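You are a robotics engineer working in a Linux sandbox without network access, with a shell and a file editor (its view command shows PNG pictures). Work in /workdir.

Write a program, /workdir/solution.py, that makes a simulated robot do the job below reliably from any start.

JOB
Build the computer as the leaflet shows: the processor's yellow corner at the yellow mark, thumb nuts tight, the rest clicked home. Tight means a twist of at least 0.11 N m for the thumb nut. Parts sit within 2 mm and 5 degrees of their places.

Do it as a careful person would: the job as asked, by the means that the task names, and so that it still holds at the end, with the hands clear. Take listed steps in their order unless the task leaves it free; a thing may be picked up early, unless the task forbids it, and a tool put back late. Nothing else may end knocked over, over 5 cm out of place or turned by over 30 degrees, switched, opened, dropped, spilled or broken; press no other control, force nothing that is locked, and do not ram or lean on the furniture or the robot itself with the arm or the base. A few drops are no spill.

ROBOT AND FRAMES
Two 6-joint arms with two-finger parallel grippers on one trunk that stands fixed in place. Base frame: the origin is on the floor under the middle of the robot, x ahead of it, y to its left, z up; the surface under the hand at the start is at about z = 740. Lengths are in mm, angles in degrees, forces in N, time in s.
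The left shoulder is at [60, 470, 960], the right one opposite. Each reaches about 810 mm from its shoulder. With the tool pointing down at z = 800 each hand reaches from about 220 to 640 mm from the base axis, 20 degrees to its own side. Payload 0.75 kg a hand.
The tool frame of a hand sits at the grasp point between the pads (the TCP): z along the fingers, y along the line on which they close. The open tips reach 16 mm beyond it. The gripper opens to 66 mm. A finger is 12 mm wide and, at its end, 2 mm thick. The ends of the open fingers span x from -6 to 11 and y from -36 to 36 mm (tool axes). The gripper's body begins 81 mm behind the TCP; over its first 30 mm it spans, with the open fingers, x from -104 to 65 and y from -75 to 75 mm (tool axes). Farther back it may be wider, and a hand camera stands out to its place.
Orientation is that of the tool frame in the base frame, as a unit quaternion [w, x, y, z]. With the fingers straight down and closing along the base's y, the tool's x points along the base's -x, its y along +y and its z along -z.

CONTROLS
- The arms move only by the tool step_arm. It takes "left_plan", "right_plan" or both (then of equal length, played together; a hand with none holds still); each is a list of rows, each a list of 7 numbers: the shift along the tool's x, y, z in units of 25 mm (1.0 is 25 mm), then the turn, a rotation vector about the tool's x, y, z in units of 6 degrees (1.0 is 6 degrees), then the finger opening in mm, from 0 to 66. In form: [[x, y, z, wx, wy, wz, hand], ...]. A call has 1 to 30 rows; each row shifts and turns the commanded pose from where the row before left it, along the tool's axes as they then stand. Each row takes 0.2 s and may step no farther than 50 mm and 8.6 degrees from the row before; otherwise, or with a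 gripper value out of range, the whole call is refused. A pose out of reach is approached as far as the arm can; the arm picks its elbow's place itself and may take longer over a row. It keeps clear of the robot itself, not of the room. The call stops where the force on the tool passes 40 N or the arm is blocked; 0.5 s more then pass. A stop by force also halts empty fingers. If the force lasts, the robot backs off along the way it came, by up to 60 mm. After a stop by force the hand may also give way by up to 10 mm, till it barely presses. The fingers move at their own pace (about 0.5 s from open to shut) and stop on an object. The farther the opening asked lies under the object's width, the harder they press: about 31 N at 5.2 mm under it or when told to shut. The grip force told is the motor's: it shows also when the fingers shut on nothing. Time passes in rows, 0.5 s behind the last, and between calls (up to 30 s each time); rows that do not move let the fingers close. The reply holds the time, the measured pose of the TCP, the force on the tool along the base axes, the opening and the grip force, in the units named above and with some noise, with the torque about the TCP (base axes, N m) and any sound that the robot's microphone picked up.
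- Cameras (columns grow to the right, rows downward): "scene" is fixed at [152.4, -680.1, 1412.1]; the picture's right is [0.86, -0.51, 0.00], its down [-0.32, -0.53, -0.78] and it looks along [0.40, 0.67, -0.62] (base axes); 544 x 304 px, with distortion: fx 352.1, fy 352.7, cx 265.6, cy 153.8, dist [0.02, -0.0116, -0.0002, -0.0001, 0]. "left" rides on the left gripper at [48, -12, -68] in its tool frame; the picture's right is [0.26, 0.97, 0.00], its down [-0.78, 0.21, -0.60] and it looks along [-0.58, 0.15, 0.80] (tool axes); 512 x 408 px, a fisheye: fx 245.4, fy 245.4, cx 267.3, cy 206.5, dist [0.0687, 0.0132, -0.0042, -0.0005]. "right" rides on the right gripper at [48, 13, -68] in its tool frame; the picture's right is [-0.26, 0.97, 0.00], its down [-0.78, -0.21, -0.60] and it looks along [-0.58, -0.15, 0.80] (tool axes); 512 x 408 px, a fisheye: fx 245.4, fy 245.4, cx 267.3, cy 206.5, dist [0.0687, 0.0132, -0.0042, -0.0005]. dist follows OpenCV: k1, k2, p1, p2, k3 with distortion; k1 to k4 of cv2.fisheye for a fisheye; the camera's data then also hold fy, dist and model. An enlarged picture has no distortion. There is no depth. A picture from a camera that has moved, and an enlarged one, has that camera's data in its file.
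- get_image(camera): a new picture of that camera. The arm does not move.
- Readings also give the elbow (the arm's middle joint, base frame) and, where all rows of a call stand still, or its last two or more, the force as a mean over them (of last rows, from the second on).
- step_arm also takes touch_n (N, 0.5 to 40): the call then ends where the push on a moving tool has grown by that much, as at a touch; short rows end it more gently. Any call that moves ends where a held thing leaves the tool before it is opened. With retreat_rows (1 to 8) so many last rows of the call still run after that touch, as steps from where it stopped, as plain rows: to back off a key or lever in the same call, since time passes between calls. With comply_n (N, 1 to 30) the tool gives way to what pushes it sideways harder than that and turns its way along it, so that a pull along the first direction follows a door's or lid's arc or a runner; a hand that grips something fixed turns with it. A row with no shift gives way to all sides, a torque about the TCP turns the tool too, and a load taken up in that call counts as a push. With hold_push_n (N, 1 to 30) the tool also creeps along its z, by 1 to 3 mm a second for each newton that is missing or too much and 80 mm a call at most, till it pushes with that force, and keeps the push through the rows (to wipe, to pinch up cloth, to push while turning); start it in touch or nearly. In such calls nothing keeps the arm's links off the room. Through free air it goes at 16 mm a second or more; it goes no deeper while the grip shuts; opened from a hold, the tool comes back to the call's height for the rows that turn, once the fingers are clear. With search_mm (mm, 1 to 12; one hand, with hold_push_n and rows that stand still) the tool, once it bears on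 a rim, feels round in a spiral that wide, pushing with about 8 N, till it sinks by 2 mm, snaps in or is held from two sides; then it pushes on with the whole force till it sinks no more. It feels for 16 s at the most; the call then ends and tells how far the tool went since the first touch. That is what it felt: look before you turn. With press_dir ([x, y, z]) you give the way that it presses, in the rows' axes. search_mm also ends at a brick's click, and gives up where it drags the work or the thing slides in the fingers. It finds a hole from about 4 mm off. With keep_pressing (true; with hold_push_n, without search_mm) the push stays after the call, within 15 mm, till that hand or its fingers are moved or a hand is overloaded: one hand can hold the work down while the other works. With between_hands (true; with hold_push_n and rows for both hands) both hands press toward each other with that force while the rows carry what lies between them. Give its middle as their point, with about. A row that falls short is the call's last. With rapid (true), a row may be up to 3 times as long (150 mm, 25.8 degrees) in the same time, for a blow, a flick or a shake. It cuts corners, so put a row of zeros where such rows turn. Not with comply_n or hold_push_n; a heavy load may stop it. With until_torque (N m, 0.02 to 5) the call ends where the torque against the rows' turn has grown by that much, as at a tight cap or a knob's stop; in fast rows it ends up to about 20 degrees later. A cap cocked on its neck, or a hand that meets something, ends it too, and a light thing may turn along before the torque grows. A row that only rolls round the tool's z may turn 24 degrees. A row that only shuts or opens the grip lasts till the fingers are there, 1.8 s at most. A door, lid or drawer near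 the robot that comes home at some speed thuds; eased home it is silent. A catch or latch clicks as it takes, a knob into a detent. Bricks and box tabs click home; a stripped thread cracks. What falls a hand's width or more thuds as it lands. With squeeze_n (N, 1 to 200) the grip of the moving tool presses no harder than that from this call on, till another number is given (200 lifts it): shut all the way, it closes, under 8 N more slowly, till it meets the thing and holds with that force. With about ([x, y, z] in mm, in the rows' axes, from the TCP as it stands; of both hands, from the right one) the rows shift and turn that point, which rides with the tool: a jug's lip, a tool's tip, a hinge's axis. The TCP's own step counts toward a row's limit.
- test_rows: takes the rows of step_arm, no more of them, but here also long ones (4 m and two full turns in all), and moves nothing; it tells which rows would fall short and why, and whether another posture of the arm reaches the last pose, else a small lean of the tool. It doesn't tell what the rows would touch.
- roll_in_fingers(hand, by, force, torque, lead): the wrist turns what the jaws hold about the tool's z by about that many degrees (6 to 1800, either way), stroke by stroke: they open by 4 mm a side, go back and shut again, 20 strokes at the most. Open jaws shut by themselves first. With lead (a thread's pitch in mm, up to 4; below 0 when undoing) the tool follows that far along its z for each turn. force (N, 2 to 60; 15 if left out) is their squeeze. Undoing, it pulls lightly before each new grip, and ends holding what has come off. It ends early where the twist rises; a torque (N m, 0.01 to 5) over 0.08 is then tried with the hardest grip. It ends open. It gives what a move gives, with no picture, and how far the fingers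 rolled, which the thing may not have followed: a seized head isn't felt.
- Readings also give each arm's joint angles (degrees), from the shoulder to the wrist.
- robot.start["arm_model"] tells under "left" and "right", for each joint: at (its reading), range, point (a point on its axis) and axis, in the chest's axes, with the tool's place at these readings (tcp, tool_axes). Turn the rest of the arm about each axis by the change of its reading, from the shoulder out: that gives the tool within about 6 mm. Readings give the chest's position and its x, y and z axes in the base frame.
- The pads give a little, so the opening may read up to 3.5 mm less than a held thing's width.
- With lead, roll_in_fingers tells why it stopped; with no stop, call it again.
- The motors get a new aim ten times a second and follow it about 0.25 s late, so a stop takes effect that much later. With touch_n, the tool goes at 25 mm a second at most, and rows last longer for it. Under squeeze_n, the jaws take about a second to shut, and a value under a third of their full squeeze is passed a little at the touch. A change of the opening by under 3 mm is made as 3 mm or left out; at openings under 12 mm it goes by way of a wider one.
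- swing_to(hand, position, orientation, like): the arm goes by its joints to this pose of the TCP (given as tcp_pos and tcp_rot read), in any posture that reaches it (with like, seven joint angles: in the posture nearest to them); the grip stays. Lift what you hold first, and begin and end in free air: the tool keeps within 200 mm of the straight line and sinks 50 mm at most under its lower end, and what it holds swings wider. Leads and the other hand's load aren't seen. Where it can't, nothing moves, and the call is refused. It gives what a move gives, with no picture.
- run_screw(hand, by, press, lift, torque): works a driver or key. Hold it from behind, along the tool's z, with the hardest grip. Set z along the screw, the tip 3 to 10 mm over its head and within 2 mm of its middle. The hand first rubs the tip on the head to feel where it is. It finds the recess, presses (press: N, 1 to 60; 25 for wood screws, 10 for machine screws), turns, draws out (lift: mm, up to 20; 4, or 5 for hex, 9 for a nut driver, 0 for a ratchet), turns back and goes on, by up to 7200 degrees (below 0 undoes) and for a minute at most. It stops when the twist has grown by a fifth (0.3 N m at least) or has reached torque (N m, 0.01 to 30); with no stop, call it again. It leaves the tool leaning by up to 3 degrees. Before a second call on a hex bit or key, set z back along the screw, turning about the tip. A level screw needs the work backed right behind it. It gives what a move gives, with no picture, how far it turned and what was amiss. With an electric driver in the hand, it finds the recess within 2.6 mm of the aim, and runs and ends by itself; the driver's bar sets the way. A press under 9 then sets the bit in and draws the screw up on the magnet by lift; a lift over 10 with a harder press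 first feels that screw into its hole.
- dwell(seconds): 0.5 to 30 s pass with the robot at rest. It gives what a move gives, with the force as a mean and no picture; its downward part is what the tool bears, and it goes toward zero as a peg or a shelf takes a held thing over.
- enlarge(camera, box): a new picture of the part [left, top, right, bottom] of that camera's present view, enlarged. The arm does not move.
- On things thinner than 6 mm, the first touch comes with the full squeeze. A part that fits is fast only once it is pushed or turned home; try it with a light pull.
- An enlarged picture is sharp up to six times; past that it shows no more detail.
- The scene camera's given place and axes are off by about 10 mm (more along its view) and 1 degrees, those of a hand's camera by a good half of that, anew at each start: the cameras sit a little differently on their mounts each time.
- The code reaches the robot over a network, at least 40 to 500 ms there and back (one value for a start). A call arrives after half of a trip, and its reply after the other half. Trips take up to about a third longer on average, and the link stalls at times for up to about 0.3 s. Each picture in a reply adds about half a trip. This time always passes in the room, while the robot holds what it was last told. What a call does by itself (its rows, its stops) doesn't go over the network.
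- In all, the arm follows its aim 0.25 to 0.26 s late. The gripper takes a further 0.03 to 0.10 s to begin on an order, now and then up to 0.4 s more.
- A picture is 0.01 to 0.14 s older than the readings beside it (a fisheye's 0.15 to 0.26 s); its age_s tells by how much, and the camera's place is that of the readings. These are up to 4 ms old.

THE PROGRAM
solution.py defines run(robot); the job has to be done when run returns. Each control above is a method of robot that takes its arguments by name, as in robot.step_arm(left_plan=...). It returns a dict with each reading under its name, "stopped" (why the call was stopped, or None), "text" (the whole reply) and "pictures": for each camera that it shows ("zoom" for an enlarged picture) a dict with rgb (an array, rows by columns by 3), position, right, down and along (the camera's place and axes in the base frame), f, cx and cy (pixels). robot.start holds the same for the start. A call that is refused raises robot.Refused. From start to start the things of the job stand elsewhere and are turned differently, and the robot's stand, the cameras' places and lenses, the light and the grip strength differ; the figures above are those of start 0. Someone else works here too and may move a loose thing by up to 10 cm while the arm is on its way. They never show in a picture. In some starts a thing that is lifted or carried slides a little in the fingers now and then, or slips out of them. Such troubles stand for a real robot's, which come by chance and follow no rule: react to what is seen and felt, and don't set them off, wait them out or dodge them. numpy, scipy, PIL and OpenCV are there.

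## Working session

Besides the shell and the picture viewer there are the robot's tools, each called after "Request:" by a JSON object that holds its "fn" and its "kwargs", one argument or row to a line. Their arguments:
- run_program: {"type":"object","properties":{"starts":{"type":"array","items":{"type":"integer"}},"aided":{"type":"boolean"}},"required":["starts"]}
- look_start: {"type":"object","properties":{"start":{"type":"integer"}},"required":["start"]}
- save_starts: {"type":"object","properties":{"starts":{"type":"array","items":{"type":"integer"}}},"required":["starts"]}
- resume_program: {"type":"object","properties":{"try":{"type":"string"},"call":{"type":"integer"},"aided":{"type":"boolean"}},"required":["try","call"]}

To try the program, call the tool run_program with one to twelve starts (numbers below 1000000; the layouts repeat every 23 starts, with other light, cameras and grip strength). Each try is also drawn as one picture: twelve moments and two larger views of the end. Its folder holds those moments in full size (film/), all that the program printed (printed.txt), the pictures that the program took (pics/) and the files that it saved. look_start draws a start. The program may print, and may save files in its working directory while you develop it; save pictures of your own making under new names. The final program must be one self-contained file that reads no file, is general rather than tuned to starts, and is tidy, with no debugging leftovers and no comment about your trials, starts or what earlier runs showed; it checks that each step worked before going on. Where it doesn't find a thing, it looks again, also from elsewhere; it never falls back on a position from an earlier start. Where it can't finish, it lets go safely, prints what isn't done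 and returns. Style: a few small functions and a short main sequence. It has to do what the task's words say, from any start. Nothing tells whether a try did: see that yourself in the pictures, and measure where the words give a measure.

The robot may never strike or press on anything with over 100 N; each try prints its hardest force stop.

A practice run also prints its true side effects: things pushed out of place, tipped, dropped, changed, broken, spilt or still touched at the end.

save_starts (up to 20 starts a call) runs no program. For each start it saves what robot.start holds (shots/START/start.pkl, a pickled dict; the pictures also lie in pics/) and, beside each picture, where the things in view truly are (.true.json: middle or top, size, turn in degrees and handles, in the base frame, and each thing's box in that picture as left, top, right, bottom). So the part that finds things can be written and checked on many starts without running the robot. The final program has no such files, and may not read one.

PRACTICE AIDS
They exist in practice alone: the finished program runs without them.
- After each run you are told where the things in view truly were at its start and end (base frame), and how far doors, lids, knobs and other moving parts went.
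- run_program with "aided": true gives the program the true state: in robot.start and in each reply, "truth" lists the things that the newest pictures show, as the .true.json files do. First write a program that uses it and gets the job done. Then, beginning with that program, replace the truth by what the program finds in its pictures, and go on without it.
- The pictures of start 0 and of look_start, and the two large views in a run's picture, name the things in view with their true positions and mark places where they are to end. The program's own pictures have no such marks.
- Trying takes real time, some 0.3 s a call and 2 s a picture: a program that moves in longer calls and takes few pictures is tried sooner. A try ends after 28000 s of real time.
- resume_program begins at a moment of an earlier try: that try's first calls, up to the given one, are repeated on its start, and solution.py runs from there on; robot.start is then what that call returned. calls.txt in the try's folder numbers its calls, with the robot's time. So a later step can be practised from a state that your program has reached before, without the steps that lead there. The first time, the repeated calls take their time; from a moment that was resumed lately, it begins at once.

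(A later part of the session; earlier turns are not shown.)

```bash
cd /workdir/dev/src; cat i_screw.py j_drag.py k_main.py; cat ../x8.py
```

```text
# ---------------------------------------------------------------- thumb nuts

PITCH, RUN, STRIDE = 0.8, 4.7, 7


def plan_strokes(scene, nut, seat):
    """The hand, and the longest sweep of grasps round a nut's head that it can make clockwise."""
    best = (0,)
    for arm, tilt, roll in product(scene.arms, (0, 15, 25, 35, 45, 55, 65), (0, 180)):
        R = [aimed(azimuth, tilt, roll) for azimuth in range(180, -360, -STRIDE)]
        tools = [frame(seat[:3, 3] + 37 * Z - turn @ PINCH, turn) for turn in R]
        sweep = []
        for tool, margin in zip(tools, [min(arm.margin(tool), arm.margin(shifted(tool, 20 * Z))) for tool in tools]):
            fits = margin > 2 and room(scene, arm, tool, 32, {nut: seat}) > 1
            sweep = sweep + [tool] if fits else []
            worth = min(len(sweep), 26) - tilt / 30
            if worth > best[0]:
                best = worth, arm, sweep[-26:]
    return best[1:]


def stroke(arm, sweep, careful):
    """Go back round a nut with open fingers, and turn it through a sweep; tells whether they slipped on it."""
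    now = np.argmin([np.linalg.norm(gap(tool, arm.tool)[3:]) for tool in sweep])
    back = [arm.solve(tool) for tool in sweep[now::-1]]
    arm.follow(back + back[-1:], opening=32)
    miss = arm.miss(sweep[0], PINCH)
    if careful:
        arm.settle(sweep[0], within=(1, 1.5, 2))
    try:
        arm.follow([arm.solve(shifted(tool, -Z)) for tool in sweep + sweep[-1:]], False, opening=0)
    except Slip:
        say('slip', arm.moment, arm.width)
        arm.grip(32)
        arm.regain()
        return True
    say(miss, arm.miss(sweep[-1], PINCH), arm.moment, arm.force, arm.width)
    if arm.width < 10:
        raise Trouble('the thumb nut is not on its stud')
    return False


def screw(scene, nut, seat, height, host):
    """Turn a nut down its stud, stroke by stroke, until the fingers slip on it."""
    arm, sweep = plan_strokes(scene, nut, seat)
    say('strokes', arm.side, len(sweep) * STRIDE, angle(sweep[0][:3, 2], -Z), height)
    arm.opening = 32
    travel(scene, arm, shifted(sweep[len(sweep) // 2], 30 * Z))
    snap('screw', scene.look(arm, nut.middle, 35, host=host))
    arm.move(shifted(sweep[len(sweep) // 2], height * Z), 5)
    twists, tight = [], False
    while height > -2.4 and not tight:
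        tight = stroke(arm, [shifted(tool, max(0, height) * Z) for tool in sweep], len(twists) < 2)
        height -= PITCH * STRIDE * (len(sweep) - 1) / 360
        twists.append(arm.moment[2])
        tight |= height < -0.6 and len(twists) > 3 and min(twists[-3:]) > np.median(twists[:len(twists) // 2]) + 0.07
    arm.grip(32)
    arm.move(shifted(arm.tool, 30 * Z), 6)
    return arm, tight, height


# ---------------------------------------------------------------- drawing the plate within reach

RUB_RADIUS, LEEWAY = 130, 38


def strayed(pose):
    return np.linalg.norm(apply(pose, PLATE.middle) - PLATE.middle)


def plate_poses(scene, limit):
    """The poses within a distance from its first place to which the plate can slide without meeting anything."""
    plate = scene.parts[0]
    points = np.vstack([FIXTURES] + [apply(part.pose, part.kind.skin) for part in scene.parts if part.seen and not part.fitted])
    points = points[(points[:, 2] < 30) & (np.abs(points[:, 1] - 25) < 250)]
    poses = [turned(frame((x, y, 0)), Z * turn, PLATE.middle + [x, y, 0])
             for turn, x, y in product(range(-6, 19, 6), range(-44, 1, 4), range(-34, 77, 10))]
    return [pose for pose in poses if strayed(pose) <= limit
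            and all(PLATE.distance(apply(inv(between(plate.pose, pose, share)), points), 4).min() > 3 for share in (1, 0.6))]


def handle_costs(scene, pose):
    """What it costs to draw the plate to a pose with each hand and grasp: the pull has to turn it as wanted."""
    plate = scene.parts[0]
    shift, turn = apply(pose, PLATE.middle) - plate.middle, np.radians(gap(pose, plate.pose)[5])
    levers = (plate.pose @ plate.kind.tools @ [*PINCH, 1])[:, :3] - plate.middle
    way = np.hypot(np.linalg.norm(shift), RUB_RADIUS * turn) + 1e-6
    awry = (RUB_RADIUS ** 2 * turn - np.cross(levers, shift)[:, 2]) / way
    knob = np.array([grasp.width > 20 for grasp in plate.kind.grasps])
    rolls = knob * (0.3 + 3 * (1 - ((plate.pose @ plate.kind.tools)[:, :3, 1] @ unit(shift)) ** 2))
    return np.array([(reach_cost(arm, plate.pose @ plate.kind.tools) + reach_cost(arm, pose @ plate.kind.tools)) / 2
                     + (awry / 40) ** 2 + rolls + np.linalg.norm(shift) / 150 + abs(turn) * 2 for arm in scene.arms])


def prospects(scene, steps, poses):
    """What some steps will cost with the plate at each of some poses."""
    plate, before, total = scene.parts[0], {}, 0
    for seat in steps:
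        part = next(part for part in scene.named(seat.name) if not part.fitted and part not in before)
        kind, rooms, ends = part.kind, Rooms(scene, part), part.kind.alike(scene.goal(seat))
        fetch = np.array([[reach_cost(arm, part.pose @ kind.tools)] for arm in scene.arms])
        fetch = np.minimum(fetch, 5 if kind.rest is None else 1.5) + kind.costs
        if kind.turns is ANY_TURN:
            ends, fetch = ends[:1], 0
        tools = ends[:, None] @ kind.tools
        tables = [fetch + np.array([reach_cost(arm, pose @ inv(plate.pose) @ tools.reshape(-1, 4, 4), seat.force / 10)
                                    .reshape(len(ends), -1) for arm in scene.arms]) for pose in poses]
        costs = np.minimum(cheapest(tables, lambda a, e, g: rooms(a, ends[e], g), 9)[0], 9)
        total = total + costs + np.maximum(costs - 3, 0)
        before[part], part.pose = part.pose, ends[0]
    for part, pose in before.items():
        part.pose = pose
    return total


def plan_drag(scene, steps, limit):
    """The hand, grasp and new pose of the plate that make some steps easiest, if the gain is worth a drag."""
    plate, poses = scene.parts[0], plate_poses(scene, limit)
    rooms = Rooms(scene, plate)
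    costs, how = cheapest([handle_costs(scene, pose) for pose in poses], lambda a, g: rooms(a, plate.pose, g), 4)
    poses, how, costs = np.array(poses)[costs < 4], how[costs < 4], costs[costs < 4]
    now, *then = prospects(scene, steps, [plate.pose, *poses]) + [1.5 * (strayed(pose) > LEEWAY) for pose in (plate.pose, *poses)]
    if len(poses) and (strayed(plate.pose) > limit + 6 or min(then + costs) < now - 2):
        best = np.argmin(then + costs)
        say('DRAG', now, then[best], costs[best], apply(poses[best], PLATE.middle) - PLATE.middle, rotvec(poses[best])[2], how[best][0], apply(plate.kind.tools[how[best][1]], PINCH))
        return scene.arms[how[best][0]], plate.kind.grasps[how[best][1]], poses[best]


def haul(arm, build, goal):
    """Drag the build by what the fingers hold, with a pull that grows while it stays behind."""
    start, poses = arm.tool, [part.pose for part in build]
    way = arm.miss(goal, PINCH) * [1, 1, 0]
    pull = 5 * unit(way)
    for _ in range(50):
        left = arm.miss(goal, PINCH) @ unit(way)
        if left < 3 or np.linalg.norm(pull) > 25:
            break
        ahead = between(start, goal, np.clip(1 - (left - 9) / np.linalg.norm(way), 0.1, 1))
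        q = arm.solve(ahead, arm.q)
        arm.send([q + arm.slack(q).mean(0) + arm.bear(PINCH, pull, q)] * 2)
        pull += 0.13 * arm.miss(ahead, PINCH) * [1, 1, 0]
        shift = (apply(arm.tool, PINCH) - apply(start, PINCH)) * [1, 1, 0]
        for part, pose in zip(build, poses):
            part.pose = shifted(turned(pose, gap(arm.tool, start)[5] * Z, apply(start, PINCH)), shift)
        say('haul', gap(goal, arm.tool), pull, arm.force, arm.width)
    arm.press(PINCH, np.zeros(3))


def drag(scene, arm, grasp, pose):
    """Draw the plate over the mat, and see where it has got to."""
    plate = scene.parts[0]
    arm.opening = gape(grasp)
    travel(scene, arm, shifted(plate.pose @ grasp.pose, 35 * Z))
    snap('handle', scene.look(arm, apply(plate.pose @ grasp.pose, PINCH), 50, host=plate))
    arm.move(plate.pose @ grasp.pose, 6)
    grab(arm, plate.pose @ grasp.pose, grasp.width)
    haul(arm, scene.build(), pose @ inv(plate.pose) @ arm.tool)
    arm.grip(gape(grasp))
    arm.move(shifted(arm.tool, 35 * Z), 6)
    find_build(scene)


def bring_within_reach(scene, steps, limit):
    for _ in range(4):
        plan = plan_drag(scene, steps, limit)
        if not plan:
            return
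        try:
            drag(scene, *plan)
        except Trouble as trouble:
            recover(scene, trouble)


# ---------------------------------------------------------------- the job

def free_hand(scene, arm):
    """Put back what a hand still holds, and draw it clear."""
    if not arm.held and arm.opening == 0 and arm.width > 2:
        arm.grip(arm.width + 11)
    arm.regain()
    if arm.held:
        arm.move(shifted(arm.tool, 30 * Z), 5)
        set_down(scene, arm, arm.held.rested)
    elif arm.tool[2, 3] < 120:
        arm.move(shifted(arm.tool, 40 * Z), 5)


def recover(scene, trouble):
    """Free both hands and look where the plate is."""
    say('TROUBLE', trouble); snap('trouble')
    for _ in range(4):
        try:
            for arm in scene.arms:
                free_hand(scene, arm)
            return find_build(scene)
        except Trouble as more:
            say('TROUBLE2', more)


def choose(scene, steps):
    """Of the parts that fit the first of these steps, the one that leaves the easiest ones for the later steps."""
    seats = [seat for seat in steps if seat.name == steps[0].name]
    parts = [part for part in scene.named(steps[0].name) if not part.fitted]
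    costs = {(seat, part): min(Carry(scene, part, part.pose, scene.goal(seat), seat.force, 6).cost, 6) if part.seen else 9
             for seat in seats for part in parts if len(parts) > 1}
    return min(permutations(parts), key=lambda order: sum(
        costs.get(pair, 0) * (1.1 if pair[0] is steps[0] else 1) for pair in zip(seats, order)))[0]


def misfit(part, goal):
    """How far a part's foot is beside and above a goal, and how far the corners are off for its lean."""
    goal = part.like(goal)
    *aside, height = gap(part.pose, goal)[:3]
    return np.hypot(*aside), height, np.linalg.norm(gap(part.pose, goal)[3:])


def in_seat(scene, seat, part):
    """Whether a part is in its seat, but for a last push or turn."""
    aside, height, lean = misfit(part, scene.goal(seat))
    if part.kind.name == 'thumb nut':
        return aside < 4.5 and -RUN - 3 < height < seat.inside + 1.5 and lean < 10
    if seat.force:
        return part.clicked or (aside < 2.5 and -2.5 < height < seat.inside + 1 and lean < 8)
    return aside < 2 and -2.5 < height < 1.6 and lean < 3.5


def secure(scene, seat, part):
    """Tighten a part or click it home, and check that it is."""
    host, goal = scene.named(seat.host)[0], part.like(scene.goal(seat))
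    if part.kind.name == 'thumb nut':
        goal = shifted(goal, -RUN * Z)
        arm, slipped, left = screw(scene, part, goal, np.clip(misfit(part, goal)[1] + 1.5, 0, RUN), host)
        scene.track_build(scene.other(arm), 3)
        part.pose = goal = shifted(part.like(scene.goal(seat)), -RUN * Z)
        seen = inspect(scene, arm, part, host)
        say('screwed', slipped, left, seen, misfit(part, goal))
        if not (slipped and left < 0.8 or seen and misfit(part, goal)[1] < (2.5 if slipped else 1.5)):
            raise Trouble('the thumb nut is not down')
    elif seat.force and not part.clicked and not push_home(scene, part, seat, host):
        raise Trouble('the %s does not click' % part.kind.name)
    part.pose, part.sure, part.fitted = goal, True, True


def do_step(scene, steps):
    """Do the first of these steps; after any trouble, look afresh and go on from what is there."""
    seat, part = steps[0], choose(scene, steps)
    for _ in range(6):
        try:
            if not part.sure:
                find(scene, part)
            if not in_seat(scene, seat, part):
                install(scene, seat, part)
            if not in_seat(scene, seat, part):
                raise Trouble('the %s does not sit right' % seat.name)
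            secure(scene, seat, part)
            return True
        except Trouble as trouble:
            recover(scene, trouble)
    return False
def experiment(scene):
    if not RESUME: begin(scene); take_stock(scene,survey(scene)); scene.k=0; scene.bad=[]
    for k,seat in list(enumerate(STEPS[:LAST]))[scene.k:]:
        if k in (5,6,8) and 4 in scene.bad or k==4 and 3 in scene.bad: scene.bad.append(k); continue
        if k in (1,9): bring_within_reach(scene,STEPS[1:9] if k==1 else STEPS[9:],100 if k==1 else LEEWAY)
        ok=do_step(scene,STEPS[k:]); say('STEP',k,ok,'wall %.0f cpu %.0f'%(time.time()-T0,time.process_time()))
        scene.k=k+1
        if not ok: scene.bad.append(k)
        checkpoint('s%d'%k)
        if not ok and k==0: break
    for arm in scene.arms: park(scene,arm)
    print('failed steps',scene.bad)
T0=time.time()
LAST=16; WALL=5400
```

```bash
cd /workdir/dev/src; cat c_kit.py d_kin.py
```

```text
# ---------------------------------------------------------------- the kit
# The world frame is the kit's: its origin is the middle of the mat's top, its axes are the base's.

BLUE, WOOD, GREY, BLACK, GREEN = (77, 106, 139), (135, 108, 80), (112, 121, 129), (28, 30, 32), (64, 110, 88)
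WHITE, GOLD, DARK, RED, TEAL = (215, 225, 228), (170, 160, 94), (75, 82, 86), (142, 33, 30), (50, 145, 152)
YELLOW, COPPER, PURPLE, CREAM = (230, 209, 84), (140, 80, 38), (80, 45, 125), (226, 226, 212)
STEEL, LIME, SLATE, OLIVE = (200, 215, 215), (90, 186, 100), (50, 70, 95), (100, 110, 35)
ROSE, MAROON, MOSS, ASH = (165, 50, 58), (95, 20, 22), (55, 95, 78), (85, 86, 92)
QUARTERS = ((1, 1), (-1, 1), (-1, -1), (1, -1))
BOARD_HOLES = ((-90, -90), (90, 90), (-50, -90), (-30, 90))


def rounded(x, y, dx, dy, r, z0, z1, colour, **more):
    a = np.radians([0, 30, 60, 90])
    return prism([(x + sx * (dx / 2 - r + r * c), y + sy * (dy / 2 - r + r * s))
                  for sx, sy in QUARTERS for c, s in zip(np.cos(a), np.sin(a))], z0, z1, colour, **more)


def socket(x, y, dx, dy, wall, z0, z1, reach=(999, 999), colour=ASH, side=BLACK, weight=0.4):
    """Walls with a bevelled mouth round an opening; they may only reach some way from its corners."""
    walls, half = [], np.array([dx, dy]) / 2
    for axis, sign in product((0, 1), (1, -1)):
        u, v, gap = half[axis], half[1 - axis] + wall * (half[axis] <= half[1 - axis]), half[1 - axis] - reach[1 - axis]
        profile = (u + wall, z0), (u + wall, z1), (u + 0.45 * wall, z1), (u, z1 - 0.75 * wall), (u, z0)
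        walls += [Solid([(*np.add((x, y), (sign * a, b)[::1 - 2 * axis]), z) for a, z in profile for b in span], colour, side, weight)
                  for span in (((gap, v), (-gap, -v)) if gap > 0 else ((-v, v),))]
    return walls


BENCH = Shape([
    box(-215, 400, -800, 800, -40, -8, WOOD, weight=0),
    block(0, 0, 355.5, 831.2, -8, 0, BLUE, side=WOOD, weight=0.5),
    *[box(-180, 180, s * 418.3, s * 432, -8, 12.7, WOOD, weight=0.2) for s in (1, -1)],
    *[disc(-120, y, 2.2, 0, 7, SLATE, sides=6, weight=0) for y in (135, 83, 31, -21)],
    block(-115, 210, 20, 20, 0, 10, BLUE, weight=0), *[block(50, y, 170, 10, 0, 12, BLUE, weight=0) for y in (230, 350)],
    *[block(110, y, 78, 15, 0, 17, SLATE, weight=0) for y in (-300, -360)],
    *[block(90, y, 137, 7, 0, 7.9, SLATE, weight=0) for y in (-195, -240)]])
PLATE = Shape([
    rounded(45, 0, 219.6, 300, 8, 0, 10, GREY, side=DARK),
    *[disc(45.1 + x, 39.8 + y, 5.6, 10, 18.4, (225, 215, 140), sides=6, side=(95, 82, 45)) for x, y in BOARD_HOLES],
    *[disc(45.1 + x, 39.8 + y, 2.4, 18.4, 28.3, STEEL, weight=0.5) for x, y in BOARD_HOLES[:2]],
    *[disc(45.1 + x, 39.8 + y, 2.2, 18.4, 24, GREY, weight=0) for x, y in BOARD_HOLES[2:]],
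    disc(-29.8, -110.6, 13.9, 10, 28, DARK, side=BLACK), disc(-29.8, -110.6, 9.6, 28, 28.1, (8, 8, 8)),
    *[wall for y in (-93, -127) for wall in socket(95.5, y, 70.6, 7.6, 4.1, 10, 31.9, colour=GREY)]])
LEAFLET = Shape([box(195, 400, -300, 300, -8, 300, WHITE, weight=0)])

BOARD = Shape([
    block(0, 0, 200, 200, 0, 2, GREEN),
    block(42, 12, 38.1, 38.1, 2, 3.8, GOLD), *socket(42, 12, 38.4, 38.4, 2.9, 2, 7.1, (8.2, 8.2)),
    block(-16, 25, 20.1, 70, 2, 3.7, ASH, side=BLACK), *socket(-16, 25, 22.6, 72.6, 2.1, 2, 7.5, (2.3, 27.2)),
    prism([(10.6, 31.2), (10.6, 43.4), (22.7, 43.4)], 2, 2.1, YELLOW),
    block(-84, -50, 27.3, 29.3, 2, 6.2, ASH, side=BLACK),
    *[wall for x, y, length in ((-88, 46.4, 25.8), (-52, 16, 86.7))
      for wall in socket(x, y, 2, length, 2.95, 2, 8.6, colour=WHITE, side=DARK)],
    *[wall for y in (-65.9, -87.9) for wall in socket(30, y, 128.4, 2, 2.95, 2, 8.6)],
    box(-14.8, 74.9, 76.2, 99.8, 2, 29.1, STEEL, side=MOSS),
    *[disc(42, y, 4.5, 2, 13.8, WHITE, side=MOSS, weight=0.5) for y in (-40, 64)],
    *[disc(42, y, 2, 13.8, 25, STEEL, weight=0) for y in (-40, 64)],
    *[disc(88, 12 * k - 22, 3.1, 2, 9.6, WHITE, side=MOSS) for k in range(7)],
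    *[disc(x, y, r, 2, z, colour) for x, y in BOARD_HOLES for r, z, colour in ((5.7, 2.1, WHITE), (3, 2.2, BLACK))]])
PROCESSOR = Shape([block(0, 0, 38, 38, 0, 1.3, GREEN), block(0, 0, 33.8, 33.8, 1.3, 4, (150, 161, 154)),
                   prism([(-16.5, 16.5), (-16.5, 3.5), (-3.5, 16.5)], 4, 4.1, YELLOW)])
COOLER = Shape([block(0, 0, 36, 36, 0, 9.4, COPPER, weight=0), block(0, 0, 52.2, 78.4, 9.4, 31.8, COPPER, weight=0.6),
                block(0, 0, 18, 119.8, 6.5, 8.5, STEEL), *[disc(0, y, 3.05, 8.5, 8.6, BLACK) for y in (52, -52)],
                *socket(0, 0, 50.9, 50.9, 1.95, 31.8, 36.6, (9.6, 9.6))])
FAN = Shape([rounded(0, 0, 50.1, 50.1, 3, 0, 15.2, CREAM, side=(157, 157, 140)), disc(0, 0, 22.9, 15.2, 15.3, (57, 57, 53))])
SINK = Shape([block(0, 0, 22, 72, 0, 4.5, (38, 18, 78), side=PURPLE),
              *[block(x, 0, 2, 72, 4.5, 14, (125, 85, 165), side=(50, 28, 95), weight=1 if abs(x) > 8 else 0.4)
                for x in range(-10, 11, 4)]])
NUT = Shape([disc(0, 0, 5.3, 0, 29, RED, side=MAROON), disc(0, 0, 8.8, 29, 41.8, MAROON, side=MAROON),
             disc(0, 0, 8.1, 41.8, 43, RED, side=MAROON)])
MEMORY = Shape([block(0, 0, 132.2, 7.4, 5.8, 36, ROSE), box(-66.5, -35, -3.8, 3.8, 33.8, 36.1, WHITE),
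                block(0, 0, 128, 1.6, 0, 6, OLIVE, weight=0.5)])
GRAPHICS = Shape([box(-8, 8, -83.9, 78.2, 5.6, 70.6, (72, 73, 72), side=(42, 44, 48)), block(0, 0, 1.6, 86, 0, 5.6, OLIVE, weight=0.5),
                  box(-9, 9, 78.2, 79.2, 5.6, 75, GREY, weight=0.15)])
SOUND = Shape([box(-5.9, 5.9, -59.4, 46.9, 6, 57, YELLOW), block(0, 0, 1.6, 25, 0, 6, OLIVE, weight=0.5),
               box(-9, 9, 46.9, 48.1, 6, 61, GREY, weight=0.15)])
DRIVE = Shape([block(0, 0, 69.6, 6.9, 0, 100, TEAL), box(-25, 25, 3.45, 3.55, 29.5, 71.7, WHITE, weight=0.6)])
BUTTON = Shape([disc(0, 0, 9, 0, 17, SLATE, weight=0.3), disc(0, 0, 11.95, 17, 23.5, LIME, side=(60, 135, 70)),
                disc(0, 0, 8, 23.5, 25.5, LIME, weight=0)])

FINGER = [Solid([(x, y, 15) for x in (-2.2, 7.8) for y in (0, 1.4)]
                + [(x, y, -39) for x in (-20.4, 19.3) for y in (4.8, 22.9)], BLACK),
          Solid([(x, y, z) for z, xs, ys in ((-39, (-20.4, 19.3), (4.8, 22.9)), (-52, (-25, 29), (6, 28)),
                                             (-81, (-22, 22), (8, 28))) for x in xs for y in ys], BLACK, weight=0)]
FINGERS = Shape(FINGER), Shape([Solid(s.points * [1, -1, 1], BLACK, weight=s.weight) for s in FINGER])
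PALM = Shape([box(-22, 22, -75, 75, -108, -81, BLACK, weight=0), box(-30, 30, -32, 32, -215, -108, BLACK, weight=0),
              box(-104, -30, -23, 23, -140, -96, BLACK, weight=0)])


PINCH = np.array([2.8, 0, 10])


class Grasp:
    """A way to hold a part: the tool's pose in the part's frame, the width held, and how much to shun it."""

    def __init__(self, pose, width, cost=0.0):
        self.pose, self.width, self.cost, self.meant = pose, width, cost, pose

    def square(self):
        """Let the pads lie flat on the part, as they were meant to."""
        axis, pinch = self.meant[:3, 1], apply(self.pose, PINCH)
        pose = turned(self.pose, np.degrees(np.cross(self.pose[:3, 1], axis)), pinch)
        self.pose = shifted(pose, axis * (axis @ (apply(self.meant, PINCH) - pinch)))


def pinches(point, axis, width, way=-Z, tilts=range(-65, 66, 5), cost=0.0):
    """Grasps that close along `axis` and reach as deep as `point` along `way`, tilted about that axis."""
    found = []
    for tilt in tilts:
        along = rot(np.multiply(axis, tilt)) @ way
        middle = point - 5 * way * (np.cos(np.radians(tilt)) + abs(np.sin(np.radians(tilt))))
        for across in (axis, -axis):
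            R = np.array([np.cross(across, along), across, along]).T
            found.append(Grasp(frame(middle - R @ PINCH, R), width, cost))
    return found


def slid(point, along, offsets, price, *how, cost=0.0, **more):
    """The same pinches at several offsets along a line, at a price for each mm."""
    return [g for d in offsets for g in pinches(np.array(point) + d * along, *how, cost=cost + price * abs(d), **more)]


def round_pinches(point, width, tilts=range(-90, 91, 10), cost=0.0):
    return [g for turn in range(0, 180, 15) for g in pinches(np.array(point), rot(Z * turn) @ Y, width, -Z, tilts, cost)]


def box_pinches(middle, size, shares=(0,)):
    """Pinches across the narrow sides of a box from all round, at some shares of its length."""
    axes = np.eye(3)
    return [g for (a, b, c), sign in product(permutations(range(3)), (1, -1)) if size[a] < 55
            for g in slid(middle + sign * axes[b] * (min(12, size[b] - 1) - size[b] / 2), axes[c], np.multiply(shares, size[c]),
                          0.01, axes[a], size[a], way=sign * axes[b], tilts=range(-45, 46, 15), cost=0.8)]


class Grips:
    """A choice of grasps, with the price of each for either hand."""

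    def __init__(self, grasps, hands=(0, 0)):
        self.grasps, self.tools = grasps, np.array([grasp.pose for grasp in grasps])
        self.costs = np.add.outer(hands, [grasp.cost for grasp in grasps])


class Kind:
    """A kind of part: its shape, where the kit keeps it, how it can be held, and the turns that leave it alike.

    `rest` is how it may be put down on the mat, if at all; the `odd` grasps serve when it has fallen over.
    """

    def __init__(self, name, shape, homes, grasps, turns=(0,), rest=None, odd=(), weight=0.3):
        self.name, self.shape, self.homes, self.turns, self.rest, self.weight = name, shape, homes, turns, rest, weight
        self.usual, self.every = Grips(grasps), Grips([*grasps, *odd])
        self.top = shape.high[(shape.low[:, :2] <= 1.5).all(1) & (shape.high[:, :2] >= -1.5).all(1), 2].max()
        self.palette, *self.dots = shape.dots(300)
        self.hull = shape.skin(shape.radius / 3)
        self.skin = shape.skin(max(5, shape.radius / 8))

    def alike(self, pose):
        return np.array([pose @ frame(R=rot(Z * turn)) for turn in self.turns])


ANY_TURN, UPRIGHT, LYING = range(0, 360, 15), frame(), frame((-20, 0, 5.3), rot(84 * Y))
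KINDS = {kind.name: kind for kind in (
    Kind('plate', PLATE, [(0, 0, 0)], round_pinches((-29.8, -110.6, 15), 27.8, range(-40, 41, 20))
         + [g for y in (-93, -127) for g in slid((95.5, y, 19), X, range(-30, 31, 15), 0, Y, 15.6, tilts=range(-50, 51, 10))]),
    Kind('motherboard', BOARD, [(50, 290, 12)], slid((12, 88.1, 8), X, (0, -10), 0.02, Y, 23.8), weight=2.5),
    Kind('processor', PROCESSOR, [(-115, 210, 10)],
         [g for a, b in ((X, Y), (Y, X)) for g in slid((0, 0, 0.5), a, (0, -4, 4), 0.1, b, 38)],
         rest=UPRIGHT, odd=box_pinches((0, 0, 2), (38, 38, 4))),
    Kind('cooler', COOLER, [(-115, 330, 0)], slid((0, 0, 18), Y, (0, -10, 10, -20, 20), 0.05, X, 52.2),
         (0, 180), UPRIGHT, box_pinches((0, 0, 20.6), (52.2, 78.4, 22.4), (0, -0.4, 0.4))),
    Kind('thumb nut', NUT, [(-120, y, 0) for y in (135, 83, 31, -21)], round_pinches((0, 0, 30.5), 17.5),
         ANY_TURN, LYING, round_pinches((0, 0, 14), 10.6, range(40, 321, 20), 0.8)),
    Kind('fan', FAN, [(-120, -90, 0)], [g for a, b in ((X, Y), (Y, X)) for g in slid((0, 0, 5.5), a, (0, -7, 7), 0.05, b, 50)],
         (0, 90, 180, 270), UPRIGHT, box_pinches((0, 0, 7.6), (50, 50, 15.2), (0, -0.25, 0.25))),
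    Kind('heat sink', SINK, [(-135, -185, 0)], slid((0, 0, 6), Y, (0, -12, 12, -24, 24), 0.03, X, 22),
         (0, 180), UPRIGHT, box_pinches((0, 0, 7), (22, 72, 14), (0, -0.35, 0.35))),
    Kind('memory stick', MEMORY, [(90, -195, 2), (90, -240, 2)],
         [g for z in (19, 24) for g in slid((0, 0, z), X, range(-45, 46, 15), 0.04, Y, 7.1, cost=z / 30 - 0.6)],
         odd=box_pinches((0, 0, 18), (132, 7.4, 36), (0, -0.2, 0.2, -0.4, 0.4))),
    Kind('sound card', SOUND, [(-85, -315, 2)], slid((0, -5, 36), Y, range(-30, 31, 15), 0.03, X, 11.8),
         odd=box_pinches((0, -3, 31.5), (11.8, 100, 51), (-0.3, 0.3, -0.42))),
    Kind('graphics card', GRAPHICS, [(-20, -315, 2)], slid((0, 0, 48), Y, range(-45, 46, 15), 0.03, X, 16),
         odd=box_pinches((0, -3, 38), (16, 162, 65), (0, -0.3, 0.3))),
    Kind('power button', BUTTON, [(-140, -290, 0)], round_pinches((0, 0, 18), 24),
         ANY_TURN, UPRIGHT, round_pinches((0, 0, 8), 18, range(100, 261, 20), 0.8)),
    Kind('drive', DRIVE, [(110, -300, 0), (110, -360, 0)], slid((0, 0, 78), X, (0, -15, 15), 0.03, Y, 6.9),
         odd=box_pinches((0, 0, 50), (69.6, 6.9, 100), (0, -0.3, 0.3))))}


class Part(Body):
    """A part; `seen` tells that its place is roughly known, `sure` that it can serve as a landmark."""

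    def __init__(self, kind, home):
        super().__init__(kind.shape, frame(home))
        self.kind, self.seen, self.sure, self.fitted = kind, True, True, kind.name == 'plate'
        self.rested, self.clicked = self.pose, False

    @property
    def middle(self):
        return apply(self.pose, self.shape.middle)

    @property
    def rolls(self):
        """Whether it is a nut on its side, which rolls out of a finger's way."""
        return self.kind.rest is LYING and self.pose[2, 2] < 0.5

    def level(self):
        """Roll a round part that lies on its side till its y is level, as its grasps need that."""
        axis = self.pose[:3, 2]
        if self.kind.turns is ANY_TURN and axis[2] < 0.9:
            y = unit(np.cross(Z, axis))
            self.pose = frame(self.pose[:3, 3], np.array([np.cross(y, axis), y, axis]).T)

    def like(self, goal):
        """Of the poses that are like the goal, the one nearest to the part's."""
        turn = rotvec(inv(goal) @ self.pose)[2]
        if self.kind.turns is not ANY_TURN:
            turn = min(self.kind.turns, key=lambda option: abs(wrap(option - turn)))
        return goal @ frame(R=rot(Z * turn))


class Seat:
    """A place on a host for a kind of part.

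    Its guides begin `entry` mm higher, and hold the part from `inside` mm on; `force` is the most that clicks it home.
    """

    def __init__(self, name, host, at, entry, inside, force=0):
        self.name, self.host, self.at, self.entry, self.inside, self.force = name, host, frame(at), entry, inside, force


STEPS = (
    Seat('motherboard', 'plate', (45.2, 39.7, 18.5), 10.5, 3.5),
    *[Seat('thumb nut', 'plate', (x, y, 25), 4.3, 1.5) for x, y in ((-44.9, -50.2), (135.1, 129.8))],
    Seat('processor', 'motherboard', (42, 12, 4), 3, 4),
    Seat('cooler', 'motherboard', (42, 12, 8), 10.5, 4),
    *[Seat('thumb nut', 'motherboard', (42, y, 21.2), 4.3, 1.5) for y in (-40, 64)],
    Seat('heat sink', 'motherboard', (-16, 25, 4), 3, 3.5, 26),
    Seat('fan', 'cooler', (0, 0, 32), 4, 3.5, 26),
    *[Seat('memory stick', 'motherboard', (30, y, 4), 5, 3.2, 26) for y in (-65.9, -87.9)],
    Seat('sound card', 'motherboard', (-88, 46.4, 4), 5, 3.2, 26),
    Seat('graphics card', 'motherboard', (-52, 16, 4), 5, 3.2, 26),
    Seat('power button', 'plate', (-29.8, -110.6, 12), 16, 10, 20),
    *[Seat('drive', 'plate', (95.5, y, 10), 22, 16, 26) for y in (-93, -127)])


# ---------------------------------------------------------------- arm kinematics

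SHOULDER = {'left': np.array([60.0, 470, 960]), 'right': np.array([60.0, -470, 960])}
SIGNS = {'left': np.array([-1, 1, 1, -1, 1, -1]), 'right': np.ones(6)}
AXES = (Z, Y, Y, Z, Y, Z)
LINKS = np.array([(0, 0, 0), (60, 0, 300), (0, 0, 300), (0, 0, 0), (0, 0, 0), (0, 0, 199.7)])
LOWEST, HIGHEST = np.array([-170, -100, 22, -165, -100, -170]), np.array([170, 69, 153, 165, 120, 170])


def chain(side, q):
    """The frame of each joint, and last that of the tool."""
    frames = [frame(SHOULDER[side])]
    for turn, axis, link in zip(q, AXES, LINKS):
        R = rot(axis * turn)
        frames.append(frames[-1] @ frame(R @ link, R))
    return frames


def forward(side, q):
    return chain(side, q)[-1]


def jacobian(side, q):
    """Shift (mm) and turn (degrees) of the tool per degree of each joint."""
    *joints, tool = chain(side, q)
    axes = np.array([T[:3, :3] @ axis for T, axis in zip(joints, AXES)])
    arms = tool[:3, 3] - np.array([T[:3, 3] for T in joints])
    return np.hstack([np.radians(np.cross(axes, arms)), axes]).T


def bent_down(side, T):
    """Joint angles with the wrist bent down for one or many tool poses; beyond reach, the elbow is under its range."""
    x, y, z = (T[..., :3, 3] - LINKS[5, 2] * T[..., :3, 2] - SHOULDER[side]).T
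    upper, fore, crank = np.hypot(60, 300), 300, heading((300, 60))
    bend = np.arccos(np.clip((x * x + y * y + z * z - upper ** 2 - fore ** 2) / (2 * upper * fore), -1, 0.99))
    lift = heading((z, np.hypot(x, y))) - heading((upper + fore * np.cos(bend), fore * np.sin(bend)))
    q = [heading((x, y)), lift - crank, np.degrees(bend) + crank]
    M = T[..., :3, :3].swapaxes(-1, -2) @ rot(np.multiply.outer(q[0], Z)) @ rot(np.multiply.outer(q[1] + q[2], Y))
    x, y, z = M[..., 2, :].T
    return np.stack([*q, heading((x, y)), heading((z, np.hypot(x, y))), heading((-M[..., 0, 2], M[..., 1, 2]))], -1)


def inverse(side, T, near=None):
    """Joint angles for a tool pose: with the wrist bent down, or else closest to `near`."""
    q = bent_down(side, T)
    if near is None:
        return q
    options = q, q * [1, 1, 1, 1, -1, 1] + [0, 0, 0, 180, 0, 180]
    return min((near + wrap(option - near) for option in options), key=lambda option: np.abs(option - near).sum())


def gap(A, B):
    """Shift and turn, along the base axes, that lead from pose B to pose A."""
    return np.r_[A[:3, 3] - B[:3, 3], rotvec(A[:3, :3] @ B[:3, :3].T)]


def between(A, B, share):
    d = gap(B, A) * share
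    return frame(A[:3, 3] + d[:3], rot(d[3:]) @ A[:3, :3])


def aimed(azimuth, tilt, roll=0):
    """Tool orientation whose fingers lean by `tilt` from straight down toward `azimuth`."""
    return rot(Z * azimuth) @ rot(Y * (180 - tilt)) @ rot(Z * roll)
```

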